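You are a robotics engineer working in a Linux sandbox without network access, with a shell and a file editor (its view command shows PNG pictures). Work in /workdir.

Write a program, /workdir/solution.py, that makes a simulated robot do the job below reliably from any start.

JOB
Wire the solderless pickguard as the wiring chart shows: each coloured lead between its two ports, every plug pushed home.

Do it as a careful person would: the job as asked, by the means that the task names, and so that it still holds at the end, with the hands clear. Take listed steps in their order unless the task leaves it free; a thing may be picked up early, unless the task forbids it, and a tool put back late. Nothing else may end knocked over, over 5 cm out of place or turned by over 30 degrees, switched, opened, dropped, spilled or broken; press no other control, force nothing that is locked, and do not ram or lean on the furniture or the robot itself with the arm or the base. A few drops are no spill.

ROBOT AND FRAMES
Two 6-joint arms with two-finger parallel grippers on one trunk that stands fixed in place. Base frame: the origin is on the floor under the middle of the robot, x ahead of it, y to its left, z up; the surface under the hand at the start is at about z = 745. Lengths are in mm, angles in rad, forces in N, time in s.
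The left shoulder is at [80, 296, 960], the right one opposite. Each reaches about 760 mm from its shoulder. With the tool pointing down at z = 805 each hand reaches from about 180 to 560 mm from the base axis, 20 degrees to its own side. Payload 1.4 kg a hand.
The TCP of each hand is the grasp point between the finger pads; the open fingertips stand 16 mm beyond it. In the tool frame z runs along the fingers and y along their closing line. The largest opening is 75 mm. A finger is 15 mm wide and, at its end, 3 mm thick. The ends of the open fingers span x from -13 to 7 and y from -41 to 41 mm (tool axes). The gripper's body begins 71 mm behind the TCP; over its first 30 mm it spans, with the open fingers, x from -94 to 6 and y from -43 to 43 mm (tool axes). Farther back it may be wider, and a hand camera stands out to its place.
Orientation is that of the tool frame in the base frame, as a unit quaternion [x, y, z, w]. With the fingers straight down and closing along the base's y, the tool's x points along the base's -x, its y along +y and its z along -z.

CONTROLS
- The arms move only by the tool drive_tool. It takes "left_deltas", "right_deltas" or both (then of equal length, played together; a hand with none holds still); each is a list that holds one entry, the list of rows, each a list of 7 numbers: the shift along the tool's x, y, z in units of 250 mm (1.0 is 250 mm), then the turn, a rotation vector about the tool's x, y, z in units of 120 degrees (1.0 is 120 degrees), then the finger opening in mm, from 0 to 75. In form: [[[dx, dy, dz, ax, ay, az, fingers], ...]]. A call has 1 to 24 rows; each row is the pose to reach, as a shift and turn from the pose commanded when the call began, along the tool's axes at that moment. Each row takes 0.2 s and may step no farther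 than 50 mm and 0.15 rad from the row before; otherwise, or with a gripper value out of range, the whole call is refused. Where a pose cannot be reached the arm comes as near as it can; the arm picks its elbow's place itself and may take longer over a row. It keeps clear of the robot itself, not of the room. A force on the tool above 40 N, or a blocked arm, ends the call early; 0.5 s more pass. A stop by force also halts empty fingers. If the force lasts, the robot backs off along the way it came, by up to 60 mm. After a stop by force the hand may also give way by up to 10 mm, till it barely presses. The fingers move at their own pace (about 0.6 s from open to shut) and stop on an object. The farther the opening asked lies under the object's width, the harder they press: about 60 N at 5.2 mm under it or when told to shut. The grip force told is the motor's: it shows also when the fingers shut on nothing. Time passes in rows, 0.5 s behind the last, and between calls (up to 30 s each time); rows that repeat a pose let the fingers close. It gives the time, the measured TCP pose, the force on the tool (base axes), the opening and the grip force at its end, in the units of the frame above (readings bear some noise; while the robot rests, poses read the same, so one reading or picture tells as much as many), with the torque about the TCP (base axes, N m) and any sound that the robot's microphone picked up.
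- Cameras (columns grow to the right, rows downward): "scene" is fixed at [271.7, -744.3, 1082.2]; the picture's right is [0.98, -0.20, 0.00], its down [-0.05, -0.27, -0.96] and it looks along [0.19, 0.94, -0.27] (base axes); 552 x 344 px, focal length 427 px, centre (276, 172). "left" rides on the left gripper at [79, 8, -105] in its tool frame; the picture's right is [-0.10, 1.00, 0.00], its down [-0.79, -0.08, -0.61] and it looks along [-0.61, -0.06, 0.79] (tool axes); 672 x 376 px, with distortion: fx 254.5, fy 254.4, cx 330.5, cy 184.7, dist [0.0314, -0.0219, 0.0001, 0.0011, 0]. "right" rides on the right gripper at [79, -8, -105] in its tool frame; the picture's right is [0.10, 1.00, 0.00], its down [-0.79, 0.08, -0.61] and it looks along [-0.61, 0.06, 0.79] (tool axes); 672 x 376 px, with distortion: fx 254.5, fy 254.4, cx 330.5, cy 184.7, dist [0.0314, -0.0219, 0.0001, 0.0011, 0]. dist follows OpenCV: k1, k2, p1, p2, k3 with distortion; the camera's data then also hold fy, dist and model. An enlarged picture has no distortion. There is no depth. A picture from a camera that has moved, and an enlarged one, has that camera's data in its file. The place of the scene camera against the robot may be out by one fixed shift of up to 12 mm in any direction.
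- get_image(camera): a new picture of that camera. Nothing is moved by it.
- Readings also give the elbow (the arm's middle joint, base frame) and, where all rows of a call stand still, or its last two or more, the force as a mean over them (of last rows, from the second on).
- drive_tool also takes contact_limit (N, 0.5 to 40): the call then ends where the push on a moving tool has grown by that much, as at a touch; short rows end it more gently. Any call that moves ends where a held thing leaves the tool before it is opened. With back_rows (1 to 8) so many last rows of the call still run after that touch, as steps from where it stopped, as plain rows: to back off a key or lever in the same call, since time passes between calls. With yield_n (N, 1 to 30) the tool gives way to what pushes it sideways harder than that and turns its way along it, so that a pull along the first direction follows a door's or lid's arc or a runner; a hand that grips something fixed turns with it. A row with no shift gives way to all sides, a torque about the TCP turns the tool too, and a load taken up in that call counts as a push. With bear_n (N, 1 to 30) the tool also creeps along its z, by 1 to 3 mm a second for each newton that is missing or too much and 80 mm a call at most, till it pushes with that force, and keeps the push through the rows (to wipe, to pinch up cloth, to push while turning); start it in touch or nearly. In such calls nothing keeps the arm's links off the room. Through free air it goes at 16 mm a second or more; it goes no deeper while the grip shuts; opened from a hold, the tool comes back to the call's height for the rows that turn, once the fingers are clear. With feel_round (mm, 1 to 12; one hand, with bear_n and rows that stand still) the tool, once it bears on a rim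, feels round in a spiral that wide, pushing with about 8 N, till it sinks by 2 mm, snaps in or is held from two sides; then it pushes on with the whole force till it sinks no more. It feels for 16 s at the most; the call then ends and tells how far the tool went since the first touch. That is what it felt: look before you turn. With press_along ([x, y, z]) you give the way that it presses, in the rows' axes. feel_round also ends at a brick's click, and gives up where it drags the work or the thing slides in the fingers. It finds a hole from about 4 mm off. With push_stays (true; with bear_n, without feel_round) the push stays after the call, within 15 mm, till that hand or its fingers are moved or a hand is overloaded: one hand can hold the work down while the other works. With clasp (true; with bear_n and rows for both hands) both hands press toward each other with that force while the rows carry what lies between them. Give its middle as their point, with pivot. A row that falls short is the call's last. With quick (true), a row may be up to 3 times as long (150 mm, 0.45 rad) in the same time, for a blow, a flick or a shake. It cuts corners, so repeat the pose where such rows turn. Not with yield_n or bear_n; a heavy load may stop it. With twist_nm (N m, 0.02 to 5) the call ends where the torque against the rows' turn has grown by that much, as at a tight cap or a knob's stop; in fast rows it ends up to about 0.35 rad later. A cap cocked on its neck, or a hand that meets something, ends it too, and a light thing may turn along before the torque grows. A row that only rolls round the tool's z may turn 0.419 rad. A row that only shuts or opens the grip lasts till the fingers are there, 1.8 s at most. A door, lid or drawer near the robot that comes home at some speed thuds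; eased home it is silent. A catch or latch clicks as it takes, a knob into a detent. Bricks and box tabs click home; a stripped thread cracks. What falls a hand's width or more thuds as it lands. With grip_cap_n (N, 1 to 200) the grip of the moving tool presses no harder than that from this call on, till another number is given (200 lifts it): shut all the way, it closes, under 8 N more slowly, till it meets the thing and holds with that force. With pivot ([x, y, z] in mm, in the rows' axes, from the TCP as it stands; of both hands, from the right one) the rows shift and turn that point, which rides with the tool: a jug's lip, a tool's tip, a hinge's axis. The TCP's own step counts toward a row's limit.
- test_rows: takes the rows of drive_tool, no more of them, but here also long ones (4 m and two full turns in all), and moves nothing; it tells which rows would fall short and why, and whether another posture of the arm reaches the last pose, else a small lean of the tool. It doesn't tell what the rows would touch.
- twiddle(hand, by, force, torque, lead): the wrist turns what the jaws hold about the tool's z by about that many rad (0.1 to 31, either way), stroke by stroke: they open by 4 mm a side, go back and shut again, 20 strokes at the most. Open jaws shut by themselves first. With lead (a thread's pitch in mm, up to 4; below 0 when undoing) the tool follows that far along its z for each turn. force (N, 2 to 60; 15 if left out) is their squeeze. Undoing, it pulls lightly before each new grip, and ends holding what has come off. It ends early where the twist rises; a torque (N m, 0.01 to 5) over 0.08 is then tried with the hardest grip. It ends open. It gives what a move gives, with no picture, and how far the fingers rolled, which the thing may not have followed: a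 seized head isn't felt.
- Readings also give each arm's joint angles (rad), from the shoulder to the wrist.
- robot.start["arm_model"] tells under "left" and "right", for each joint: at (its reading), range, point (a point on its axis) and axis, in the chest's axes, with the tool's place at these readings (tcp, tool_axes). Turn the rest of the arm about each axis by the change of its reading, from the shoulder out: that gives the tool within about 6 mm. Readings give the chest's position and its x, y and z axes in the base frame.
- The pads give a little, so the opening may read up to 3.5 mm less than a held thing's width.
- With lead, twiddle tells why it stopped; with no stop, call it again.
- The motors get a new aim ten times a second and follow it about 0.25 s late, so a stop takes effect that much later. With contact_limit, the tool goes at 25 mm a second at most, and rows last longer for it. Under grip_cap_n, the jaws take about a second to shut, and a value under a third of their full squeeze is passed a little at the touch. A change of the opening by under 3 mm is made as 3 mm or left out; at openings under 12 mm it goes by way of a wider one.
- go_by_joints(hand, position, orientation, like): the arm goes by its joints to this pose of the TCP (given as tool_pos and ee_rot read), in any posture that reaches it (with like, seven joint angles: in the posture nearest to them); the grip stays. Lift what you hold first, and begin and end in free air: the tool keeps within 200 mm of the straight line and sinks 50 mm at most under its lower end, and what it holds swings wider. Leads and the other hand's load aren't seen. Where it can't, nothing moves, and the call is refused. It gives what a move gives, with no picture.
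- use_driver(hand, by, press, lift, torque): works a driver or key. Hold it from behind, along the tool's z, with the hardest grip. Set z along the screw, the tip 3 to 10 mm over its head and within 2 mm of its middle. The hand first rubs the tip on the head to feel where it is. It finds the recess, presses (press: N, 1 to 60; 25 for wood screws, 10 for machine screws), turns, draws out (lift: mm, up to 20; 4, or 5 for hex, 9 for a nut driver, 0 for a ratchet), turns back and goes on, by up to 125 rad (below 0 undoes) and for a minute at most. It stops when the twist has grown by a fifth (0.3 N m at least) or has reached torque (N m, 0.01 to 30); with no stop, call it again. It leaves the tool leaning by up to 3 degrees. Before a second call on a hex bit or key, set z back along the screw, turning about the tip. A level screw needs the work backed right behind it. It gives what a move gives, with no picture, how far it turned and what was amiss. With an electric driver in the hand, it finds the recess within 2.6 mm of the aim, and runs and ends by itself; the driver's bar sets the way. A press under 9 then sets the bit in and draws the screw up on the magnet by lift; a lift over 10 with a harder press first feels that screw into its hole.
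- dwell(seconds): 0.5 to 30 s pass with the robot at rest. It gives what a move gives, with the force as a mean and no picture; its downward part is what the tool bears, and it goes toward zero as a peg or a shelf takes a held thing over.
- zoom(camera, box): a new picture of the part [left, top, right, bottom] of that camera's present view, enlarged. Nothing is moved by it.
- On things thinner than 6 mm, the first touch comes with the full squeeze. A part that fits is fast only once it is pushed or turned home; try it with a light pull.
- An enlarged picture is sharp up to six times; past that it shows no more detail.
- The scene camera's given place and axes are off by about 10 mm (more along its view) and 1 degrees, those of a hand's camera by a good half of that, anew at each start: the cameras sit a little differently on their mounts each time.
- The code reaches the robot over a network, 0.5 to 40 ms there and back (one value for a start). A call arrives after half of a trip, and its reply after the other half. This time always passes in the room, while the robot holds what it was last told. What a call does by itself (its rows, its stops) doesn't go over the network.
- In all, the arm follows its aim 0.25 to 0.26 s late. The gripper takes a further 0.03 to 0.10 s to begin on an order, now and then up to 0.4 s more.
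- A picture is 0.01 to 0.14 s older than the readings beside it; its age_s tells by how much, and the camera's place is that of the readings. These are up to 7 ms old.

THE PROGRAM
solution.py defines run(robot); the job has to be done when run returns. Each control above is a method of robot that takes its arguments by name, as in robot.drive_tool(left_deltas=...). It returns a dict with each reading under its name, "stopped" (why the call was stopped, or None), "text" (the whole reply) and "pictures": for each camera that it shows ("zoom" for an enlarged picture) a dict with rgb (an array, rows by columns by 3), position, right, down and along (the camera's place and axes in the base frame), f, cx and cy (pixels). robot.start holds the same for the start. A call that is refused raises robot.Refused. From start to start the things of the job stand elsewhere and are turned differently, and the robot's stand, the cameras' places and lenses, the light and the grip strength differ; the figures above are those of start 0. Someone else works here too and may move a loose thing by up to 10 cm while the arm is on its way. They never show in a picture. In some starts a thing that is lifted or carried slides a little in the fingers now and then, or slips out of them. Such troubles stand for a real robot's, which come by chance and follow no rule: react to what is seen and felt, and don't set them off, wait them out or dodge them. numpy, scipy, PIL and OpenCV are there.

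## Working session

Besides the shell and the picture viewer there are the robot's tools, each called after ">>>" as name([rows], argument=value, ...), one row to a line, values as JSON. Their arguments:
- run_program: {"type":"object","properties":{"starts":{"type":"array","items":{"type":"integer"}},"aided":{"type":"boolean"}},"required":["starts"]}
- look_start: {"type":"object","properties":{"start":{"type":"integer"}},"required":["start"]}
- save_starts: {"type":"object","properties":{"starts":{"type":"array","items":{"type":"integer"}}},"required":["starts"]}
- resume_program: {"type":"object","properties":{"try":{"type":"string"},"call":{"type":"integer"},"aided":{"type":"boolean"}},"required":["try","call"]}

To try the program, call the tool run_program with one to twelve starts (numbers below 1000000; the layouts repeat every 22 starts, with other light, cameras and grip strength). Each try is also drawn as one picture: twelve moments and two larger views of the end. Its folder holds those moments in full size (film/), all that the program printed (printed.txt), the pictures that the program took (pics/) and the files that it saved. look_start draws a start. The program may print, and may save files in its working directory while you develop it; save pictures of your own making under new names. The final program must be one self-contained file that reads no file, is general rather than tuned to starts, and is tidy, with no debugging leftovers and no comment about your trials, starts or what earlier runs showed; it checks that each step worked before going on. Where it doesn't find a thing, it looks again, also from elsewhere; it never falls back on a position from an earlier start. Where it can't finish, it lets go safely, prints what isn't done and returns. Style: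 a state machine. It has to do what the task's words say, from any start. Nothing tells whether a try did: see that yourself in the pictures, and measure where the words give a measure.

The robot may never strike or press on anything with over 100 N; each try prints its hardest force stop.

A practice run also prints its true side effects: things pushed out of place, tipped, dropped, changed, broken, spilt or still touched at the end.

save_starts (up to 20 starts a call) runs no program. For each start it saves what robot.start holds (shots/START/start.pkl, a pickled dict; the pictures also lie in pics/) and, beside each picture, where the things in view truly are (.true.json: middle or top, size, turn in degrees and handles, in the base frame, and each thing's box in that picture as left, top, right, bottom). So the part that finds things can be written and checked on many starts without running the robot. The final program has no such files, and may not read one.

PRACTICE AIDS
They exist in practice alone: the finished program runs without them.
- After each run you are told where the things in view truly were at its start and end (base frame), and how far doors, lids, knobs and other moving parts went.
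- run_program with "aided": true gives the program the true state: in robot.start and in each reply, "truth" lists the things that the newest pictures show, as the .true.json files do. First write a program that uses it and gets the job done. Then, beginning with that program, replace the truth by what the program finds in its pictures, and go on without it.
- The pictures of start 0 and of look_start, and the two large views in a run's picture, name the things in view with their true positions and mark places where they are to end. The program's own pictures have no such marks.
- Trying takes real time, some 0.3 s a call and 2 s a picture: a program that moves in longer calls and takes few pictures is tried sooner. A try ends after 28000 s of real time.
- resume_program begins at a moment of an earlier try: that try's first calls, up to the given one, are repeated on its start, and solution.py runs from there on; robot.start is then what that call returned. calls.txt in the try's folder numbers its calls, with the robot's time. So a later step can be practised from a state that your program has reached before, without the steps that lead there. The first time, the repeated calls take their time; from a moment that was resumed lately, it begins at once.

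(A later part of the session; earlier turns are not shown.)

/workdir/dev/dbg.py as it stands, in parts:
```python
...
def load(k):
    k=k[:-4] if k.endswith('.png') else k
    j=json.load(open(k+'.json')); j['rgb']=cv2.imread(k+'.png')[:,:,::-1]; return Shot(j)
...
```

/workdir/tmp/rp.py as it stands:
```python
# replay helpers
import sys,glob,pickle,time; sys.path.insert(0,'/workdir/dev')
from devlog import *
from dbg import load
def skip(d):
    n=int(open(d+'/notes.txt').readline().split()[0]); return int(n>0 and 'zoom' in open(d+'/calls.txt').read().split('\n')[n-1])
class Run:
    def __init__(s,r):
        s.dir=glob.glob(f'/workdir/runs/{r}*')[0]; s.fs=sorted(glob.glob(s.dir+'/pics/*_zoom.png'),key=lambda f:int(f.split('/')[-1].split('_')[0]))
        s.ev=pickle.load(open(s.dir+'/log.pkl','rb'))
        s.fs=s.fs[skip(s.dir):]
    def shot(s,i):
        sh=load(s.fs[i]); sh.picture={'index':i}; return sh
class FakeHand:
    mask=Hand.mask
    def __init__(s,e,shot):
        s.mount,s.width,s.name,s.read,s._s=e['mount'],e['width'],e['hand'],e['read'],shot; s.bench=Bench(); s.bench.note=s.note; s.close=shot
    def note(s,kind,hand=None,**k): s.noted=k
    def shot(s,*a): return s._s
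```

View /workdir/start0/pics/000_right.png

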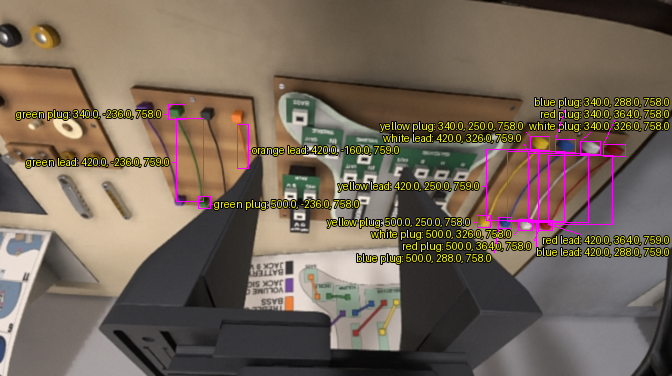

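```bash
cd /workdir; ls runs/022*; grep -E "=====|push|sunk|TROUBLE|lost|OVERVIEW|SCENE|END" runs/022*/notes.txt; cat tmp/z.py; cat tmp/ov.py; cat dev/dbg.py; ls runs/022*/pics | head
```

```text
calls.txt
film
film.png
log.pkl
notes.txt
pics
printed.txt
snaps.pkl
solution.py
469 t580.7 ===== SURVEY red ['SELECTOR B', 'BRIDGE'] real 0 cpu 0
469 t580.7 ===== TAKE red ['SELECTOR B', 'BRIDGE'] real 0 cpu 0
482 t596.3 ===== CATCH red ['SELECTOR B', 'BRIDGE'] real 33 cpu 1
494 t614.6 ===== LOWER red ['SELECTOR B', 'BRIDGE'] real 76 cpu 2
499 t619.5 ===== SEAT red ['SELECTOR B', 'BRIDGE'] real 96 cpu 3
500 t619.5 SCENE 14
508 t631.8 l      push depth=14 force=16.1 snapped=True
511 t632.7 l      sunk nose=[-0.4   0.13 -6.66] F=[-2.9  2.1  7.1]
513 t635.6 ===== SEAT red ['SELECTOR B', 'BRIDGE'] real 148 cpu 3
525 t655.0 r      push depth=20 force=16.5 snapped=True
528 t656.3 r      sunk nose=[ 0.22  0.3  -7.53] F=[1.6 0.1 1.4]
530 t659.4 ===== CHOOSE red ['SELECTOR B', 'BRIDGE'] real 223 cpu 4
535 t666.0 l      OVERVIEW pics=[27]
535 t666.0 ===== TAKE blue ['SELECTOR OUT', 'VOLUME IN'] real 234 cpu 4
548 t681.2 ===== CATCH blue ['SELECTOR OUT', 'VOLUME IN'] real 263 cpu 5
560 t699.4 ===== LOWER blue ['SELECTOR OUT', 'VOLUME IN'] real 299 cpu 6
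565 t704.5 ===== SEAT blue ['SELECTOR OUT', 'VOLUME IN'] real 312 cpu 6
566 t704.5 SCENE 42
574 t716.8 l      push depth=14 force=13.7 snapped=True
577 t717.7 l      sunk nose=[-0.21 -0.21 -7.08] F=[-1.6  0.5  5.6]
579 t720.4 ===== SEAT blue ['SELECTOR OUT', 'VOLUME IN'] real 342 cpu 7
593 t740.5 r      push depth=20 force=16.2 snapped=True
596 t741.7 r      sunk nose=[ 0.19  0.37 -7.28] F=[-2.8 -1.   1.3]
598 t744.6 ===== CHOOSE blue ['SELECTOR OUT', 'VOLUME IN'] real 408 cpu 8
603 t751.1 l      OVERVIEW pics=[57]
603 t751.1 ===== TAKE green ['VOLUME TONE', 'TREBLE IN'] real 419 cpu 8
619 t770.1 ===== CATCH green ['VOLUME TONE', 'TREBLE IN'] real 461 cpu 9
629 t786.2 ===== LOWER green ['VOLUME TONE', 'TREBLE IN'] real 517 cpu 10
634 t791.2 ===== SEAT green ['VOLUME TONE', 'TREBLE IN'] real 536 cpu 10
635 t791.2 SCENE 72
644 t804.6 r      push depth=17 force=26.5 snapped=False
647 t806.0 r      sunk nose=[ 0.01 -3.49 -0.74] F=[-1.3 -0.2  5.4]
653 t815.2 r      push depth=17 force=25.6 snapped=False
656 t816.5 r      sunk nose=[-0.6  -1.5  -0.56] F=[-1.6 -0.6 10.5]
662 t825.8 r      push depth=17 force=26.7 snapped=False
665 t827.1 r      sunk nose=[-0.74 -1.46 -0.22] F=[-1.5 -1.9 10.8]
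671 t836.5 r      push depth=17 force=27.2 snapped=False
674 t837.8 r      sunk nose=[ 1.62 -1.23  0.47] F=[-2.2 -3.2  6.3]
680 t847.2 r      push depth=17 force=26.7 snapped=False
683 t848.5 r      sunk nose=[-0.62 -1.44 -0.47] F=[-0.9 -2.2 10.5]
689 t858.1 r      push depth=17 force=25.9 snapped=False
692 t859.4 r      sunk nose=[ 0.76 -1.73  0.11] F=[-0.6 -1.9  7.9]
698 t868.9 r      push depth=17 force=25.3 snapped=False
701 t870.2 r      sunk nose=[-0.97 -1.   -0.87] F=[ 1.1 -0.7 10.3]
708 t880.1 r      push depth=20 force=26.3 snapped=False
711 t881.7 r      sunk nose=[ 0.28 -3.16  0.64] F=[-0.3 -1.  10. ]
717 t890.9 r      push depth=17 force=27.1 snapped=False
720 t892.2 r      sunk nose=[-1.02 -1.61  0.45] F=[-1.6 -2.4  7.6]
721 t893.8 !!!!! TROUBLE the green plug does not go into TREBLE IN
722 t893.8 SCENE 110
722 t893.8 END real 836 cpu 14
import sys,glob,cv2,numpy as np
# usage: z.py run cols scale idx...   (zoom ordinals)
run=glob.glob(f'/workdir/runs/{sys.argv[1]}*')[0]; cols=int(sys.argv[2]); sc=float(sys.argv[3])
fs=sorted(glob.glob(run+'/pics/*_zoom.png'),key=lambda f:int(f.split('/')[-1].split('_')[0]))
from rp import skip
fs=fs[skip(run):]
ims=[]
for i in sys.argv[4:]:
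    im=cv2.imread(fs[int(i)]); im=cv2.resize(im,(int(672*sc),int(378*sc)),interpolation=cv2.INTER_AREA if sc<1 else cv2.INTER_CUBIC); cv2.putText(im,i,(5,18),0,.6,(0,255,255),2); ims.append(im)
while len(ims)%cols: ims.append(ims[0]*0)
cv2.imwrite('/workdir/tmp/m.png',np.vstack([np.hstack(ims[k:k+cols]) for k in range(0,len(ims),cols)]))
# overlay logged fits: ov.py run cols scale zoom-ordinals...
import sys,glob; sys.path.insert(0,'/workdir/dev')
from plan import *
from dbg import load
import pickle
run=glob.glob(f'/workdir/runs/{sys.argv[1]}*')[0]; cols=int(sys.argv[2]); sc=float(sys.argv[3])
fs=sorted(glob.glob(run+'/pics/*_zoom.png'),key=lambda f:int(f.split('/')[-1].split('_')[0]))
from rp import skip
fs=fs[skip(run):]
ev=pickle.load(open(run+'/log.pkl','rb')); ims=[]
for i in map(int,sys.argv[4:]):
    s=load(fs[i]); im=cv2.resize(s.rgb[:,:,::-1],None,fx=sc*672/s.width,fy=sc*672/s.width,interpolation=cv2.INTER_CUBIC); k=sc*672/s.width
    for e in ev:
        if i in e.get('pics',[]):
            fn={'held':held_plug,'standing':standing_plug,'hanging':hanging_plug,'loose':hanging_plug}.get(e['kind'])
            if e['kind']=='fix' and (sc>1.2 or len(e['pics'])>1 and i==e['pics'][1]):
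                b=Bench(); b.plugs=[Plug(*p) for p in e['plugs']]; fn=b.edges
            if fn:
                t=Trace(s,fn(e['camera'][:3,3]),e['camera'])
                for p in t.pixels[::2]: cv2.circle(im,tuple((p*k+(k-1)/2).round().astype(int)),1,(0,255,0) if e['kind']=='fix' else (255,0,255),-1)
    im=cv2.resize(im,(int(672*sc),int(378*sc))); cv2.putText(im,str(i),(5,18),0,.6,(0,255,255),2); ims.append(im)
while len(ims)%cols: ims.append(ims[0]*0)
cv2.imwrite('/workdir/tmp/m.png',np.vstack([np.hstack(ims[k:k+cols]) for k in range(0,len(ims),cols)]))
from vision import *
import json,pickle,glob
np.set_printoptions(precision=2,suppress=True,linewidth=220)
def load(k):
    k=k[:-4] if k.endswith('.png') else k
    j=json.load(open(k+'.json')); j['rgb']=cv2.imread(k+'.png')[:,:,::-1]; return Shot(j)
def overlay(fit,name,sc=2):
    ims=[];o=0
    for t in fit.traces:
        im=cv2.resize(t.shot.rgb[:,:,::-1],None,fx=sc,fy=sc,interpolation=cv2.INTER_CUBIC)
        g=((fit.clear>.1)&(np.abs(fit.miss)<.9))[o:o+len(t)];o+=len(t)
        for p,k in zip(t.pixels,g): cv2.circle(im,tuple((p*sc+(sc-1)/2).round().astype(int)),1,(0,255,0) if k else (0,0,255),-1)
        ims.append(im)
    cv2.imwrite(name,np.vstack(ims))
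def nominal(h):
    s=1 if h=='left' else -1
    r=unit(np.array([-.097*s,.995,0]));a=unit(np.array([-.609,-.0594*s,.791]));r=unit(r-a*(r@a))
    return frame(np.array([r,np.cross(a,r),a]).T,[79.3,7.8*s,-104.8])
515_zoom.json
515_zoom.png
518_zoom.json
518_zoom.png
520_zoom.json
520_zoom.png
521_zoom.json
521_zoom.png
523_zoom.json
523_zoom.png
```

```bash
cd /workdir; cd tmp; python z.py 022 2 1.2 27 57 110 109; cat rp.py; cat ../runs/022*/printed.txt
```

```text
# replay helpers
import sys,glob,pickle,time; sys.path.insert(0,'/workdir/dev')
from devlog import *
from dbg import load
def skip(d):
    n=int(open(d+'/notes.txt').readline().split()[0]); return int(n>0 and 'zoom' in open(d+'/calls.txt').read().split('\n')[n-1])
class Run:
    def __init__(s,r):
        s.dir=glob.glob(f'/workdir/runs/{r}*')[0]; s.fs=sorted(glob.glob(s.dir+'/pics/*_zoom.png'),key=lambda f:int(f.split('/')[-1].split('_')[0]))
        s.ev=pickle.load(open(s.dir+'/log.pkl','rb'))
        s.fs=s.fs[skip(s.dir):]
    def shot(s,i):
        sh=load(s.fs[i]); sh.picture={'index':i}; return sh
class FakeHand:
    mask=Hand.mask
    def __init__(s,e,shot):
        s.mount,s.width,s.name,s.read,s._s=e['mount'],e['width'],e['hand'],e['read'],shot; s.bench=Bench(); s.bench.note=s.note; s.close=shot
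    def note(s,kind,hand=None,**k): s.noted=k
    def shot(s,*a): return s._s
SEAT: the green plug does not go into TREBLE IN
```

View /workdir/tmp/m.png

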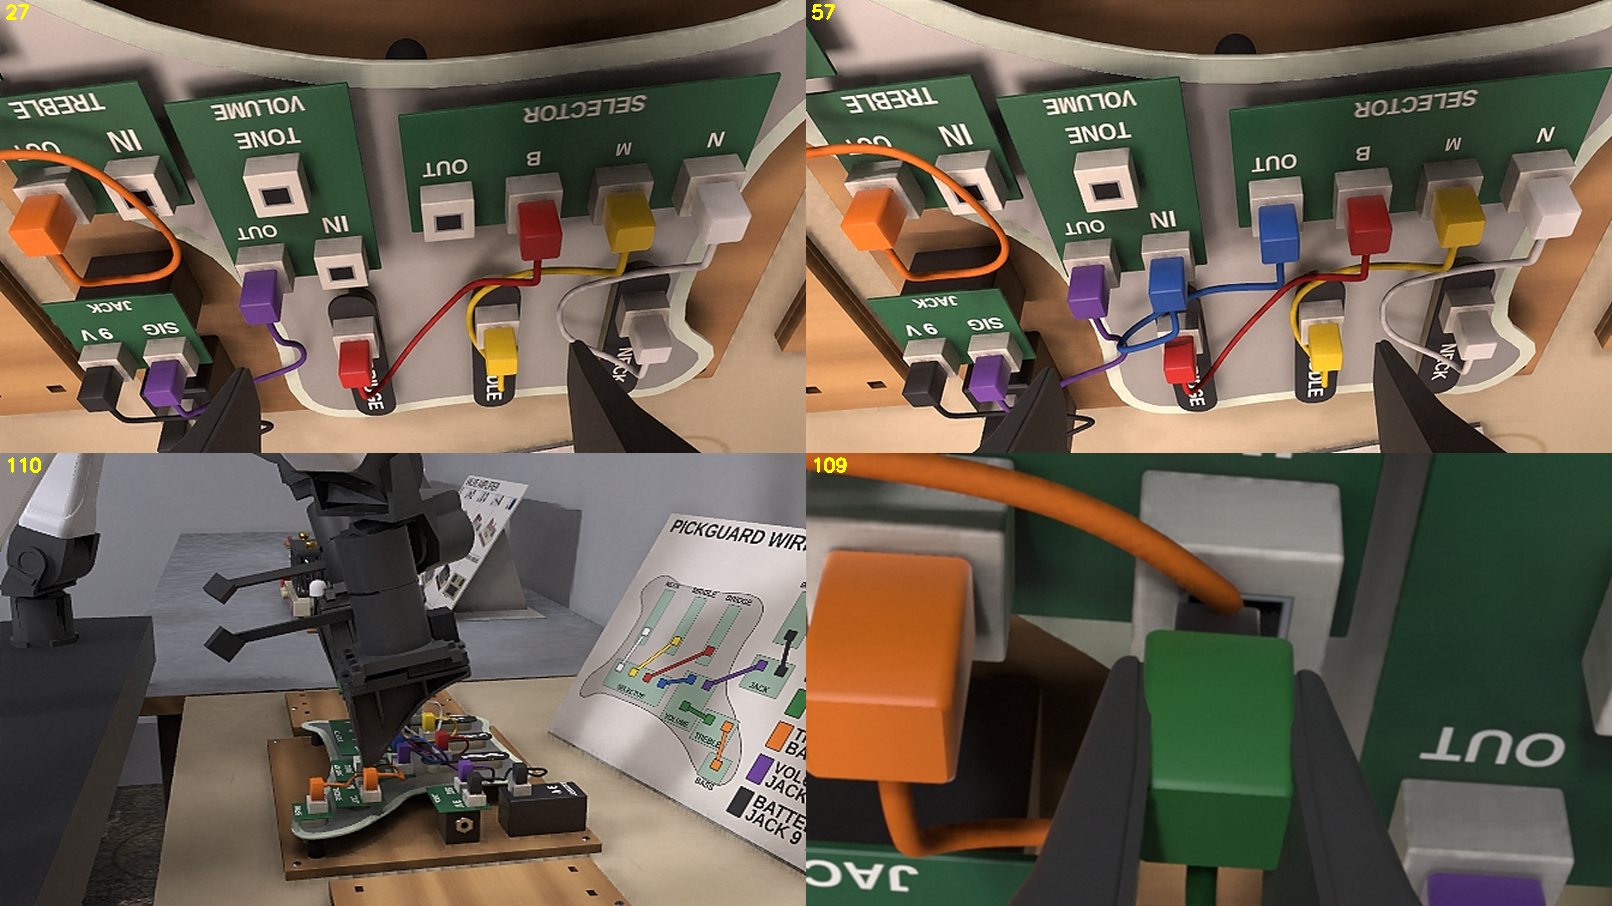

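```bash
cd /workdir; cat > tmp/ch.py <<'E'
import pickle,numpy as np,cv2,json
ims=[]
for s in range(20):
    st=pickle.load(open(f'shots/{s}/start.pkl','rb')); c=st['pictures']['scene']
    S={0:(420,45),2:(420,45),6:(420,45),8:(420,45),1:(470,-5),9:(470,-5),11:(470,-5),3:(470,45),7:(470,45),10:(470,45),12:(470,45),4:(470,-105),5:(420,-105),13:(370,45),16:(370,45),18:(370,45),14:(470,-55),15:(370,-55),17:(370,-5),19:(420,95)}[s]
    d=np.array([S[0]+235,S[1],860])-c['position'];u=c['cx']+c['f']*d@c['right']/(d@c['along']);v=c['cy']+c['f']*d@c['down']/(d@c['along'])
    im=cv2.getRectSubPix(np.ascontiguousarray(c['rgb'][:,:,::-1]),(130,130),(float(u),float(v))); im=cv2.resize(im,None,fx=2.4,fy=2.4,interpolation=cv2.INTER_CUBIC); cv2.putText(im,str(s),(5,18),0,.6,(0,255,255),2); ims.append(im)
cv2.imwrite('tmp/m.png',np.vstack([np.hstack(ims[k:k+5]) for k in range(0,20,5)]))
E
python tmp/ch.py; grep -h "standing" runs/02[012]*/notes.txt | awk '{print $(NF-2)}' | tr '\n' ' '; echo; grep -h " held" runs/02[12]*/notes.txt | awk '{print $(NF-2)}' | sort | tr '\n' ' '; echo; grep -h " fix" runs/02[12]*/notes.txt | sed 's/.*share //' | awk '{print $1}' | sort | uniq -c | tr '\n' ' '; grep -h drive runs/02[12]*/notes.txt | cut -c1-200 | head -12
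```

```text
0.63 0.70 0.79 0.96 0.85 0.88 0.85 0.89 0.88 0.60 
0.09 0.16 0.20 0.26 0.27 0.39 0.40 0.41 0.42 0.42 0.43 0.43 0.46 0.46 0.46 0.47 0.47 0.48 0.48 0.49 0.49 0.49 0.50 0.50 0.50 0.50 0.50 0.50 0.51 0.52 0.52 0.52 0.52 0.53 0.53 0.53 0.54 0.55 0.55 0.55 0.55 0.55 0.56 0.56 0.56 0.56 0.56 0.56 0.57 0.57 0.57 0.57 0.58 0.58 0.59 0.59 0.60 0.60 0.60 0.60 0.61 0.62 0.62 0.62 0.63 0.63 0.64 0.64 0.65 0.65 0.65 0.65 0.66 0.67 0.68 0.68 0.68 0.68 0.68 0.69 0.69 0.70 0.70 0.70 0.70 0.70 0.70 0.71 0.71 0.71 0.71 0.71 0.71 0.71 0.71 0.72 0.72 0.72 0.73 0.73 0.74 0.74 0.74 0.74 0.75 0.76 0.76 0.77 0.77 0.78 0.79 0.84 0.84 
      1 0.72      11 0.73      12 0.74       6 0.75       6 0.76       4 0.77       2 0.78      10 0.79       9 0.80      18 0.81      19 0.82      18 0.83      26 0.84      25 0.85       6 0.86       9 0.87       4 0.88       4 0.89       3 0.91       3 0.92       1 0.95 54 t64.1 r drive ['heard: snap'] None F [ 0.   0.3 13.1] w 10.6
83 t101.7 l drive ['heard: snap'] None F [-0.8 -1.5 11.9] w 10.9
140 t171.8 r drive ['heard: snap'] None F [-0.2 -0.7 20.4] w 10.6
167 t207.4 l drive ['heard: snap'] None F [-1.1  0.1  9.7] w 10.6
216 t268.1 r drive ['heard: snap'] None F [-1.5 -0.9  8.7] w 10.9
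290 t359.9 l drive ['heard: snap'] None F [-1.4  1.  15.1] w 10.9
344 t426.5 l drive ['heard: snap'] None F [-3.4  1.3 22.8] w 10.6
359 t447.4 r drive ['heard: snap'] None F [ 1.6  1.5 10.6] w 10.9
374 t463.8 l drive ['heard: pop'] None F [-1.9 -0.5 -0.9] w 10.6
384 t478.1 l drive ['heard: snap'] None F [-2.7  0.7 12.9] w 10.6
430 t532.2 l drive ['heard: snap'] None F [-1.8  1.2 20. ] w 10.9
449 t558.8 r drive ['heard: snap'] None F [-0.5 -0.7 -0.1] w 10.6
```

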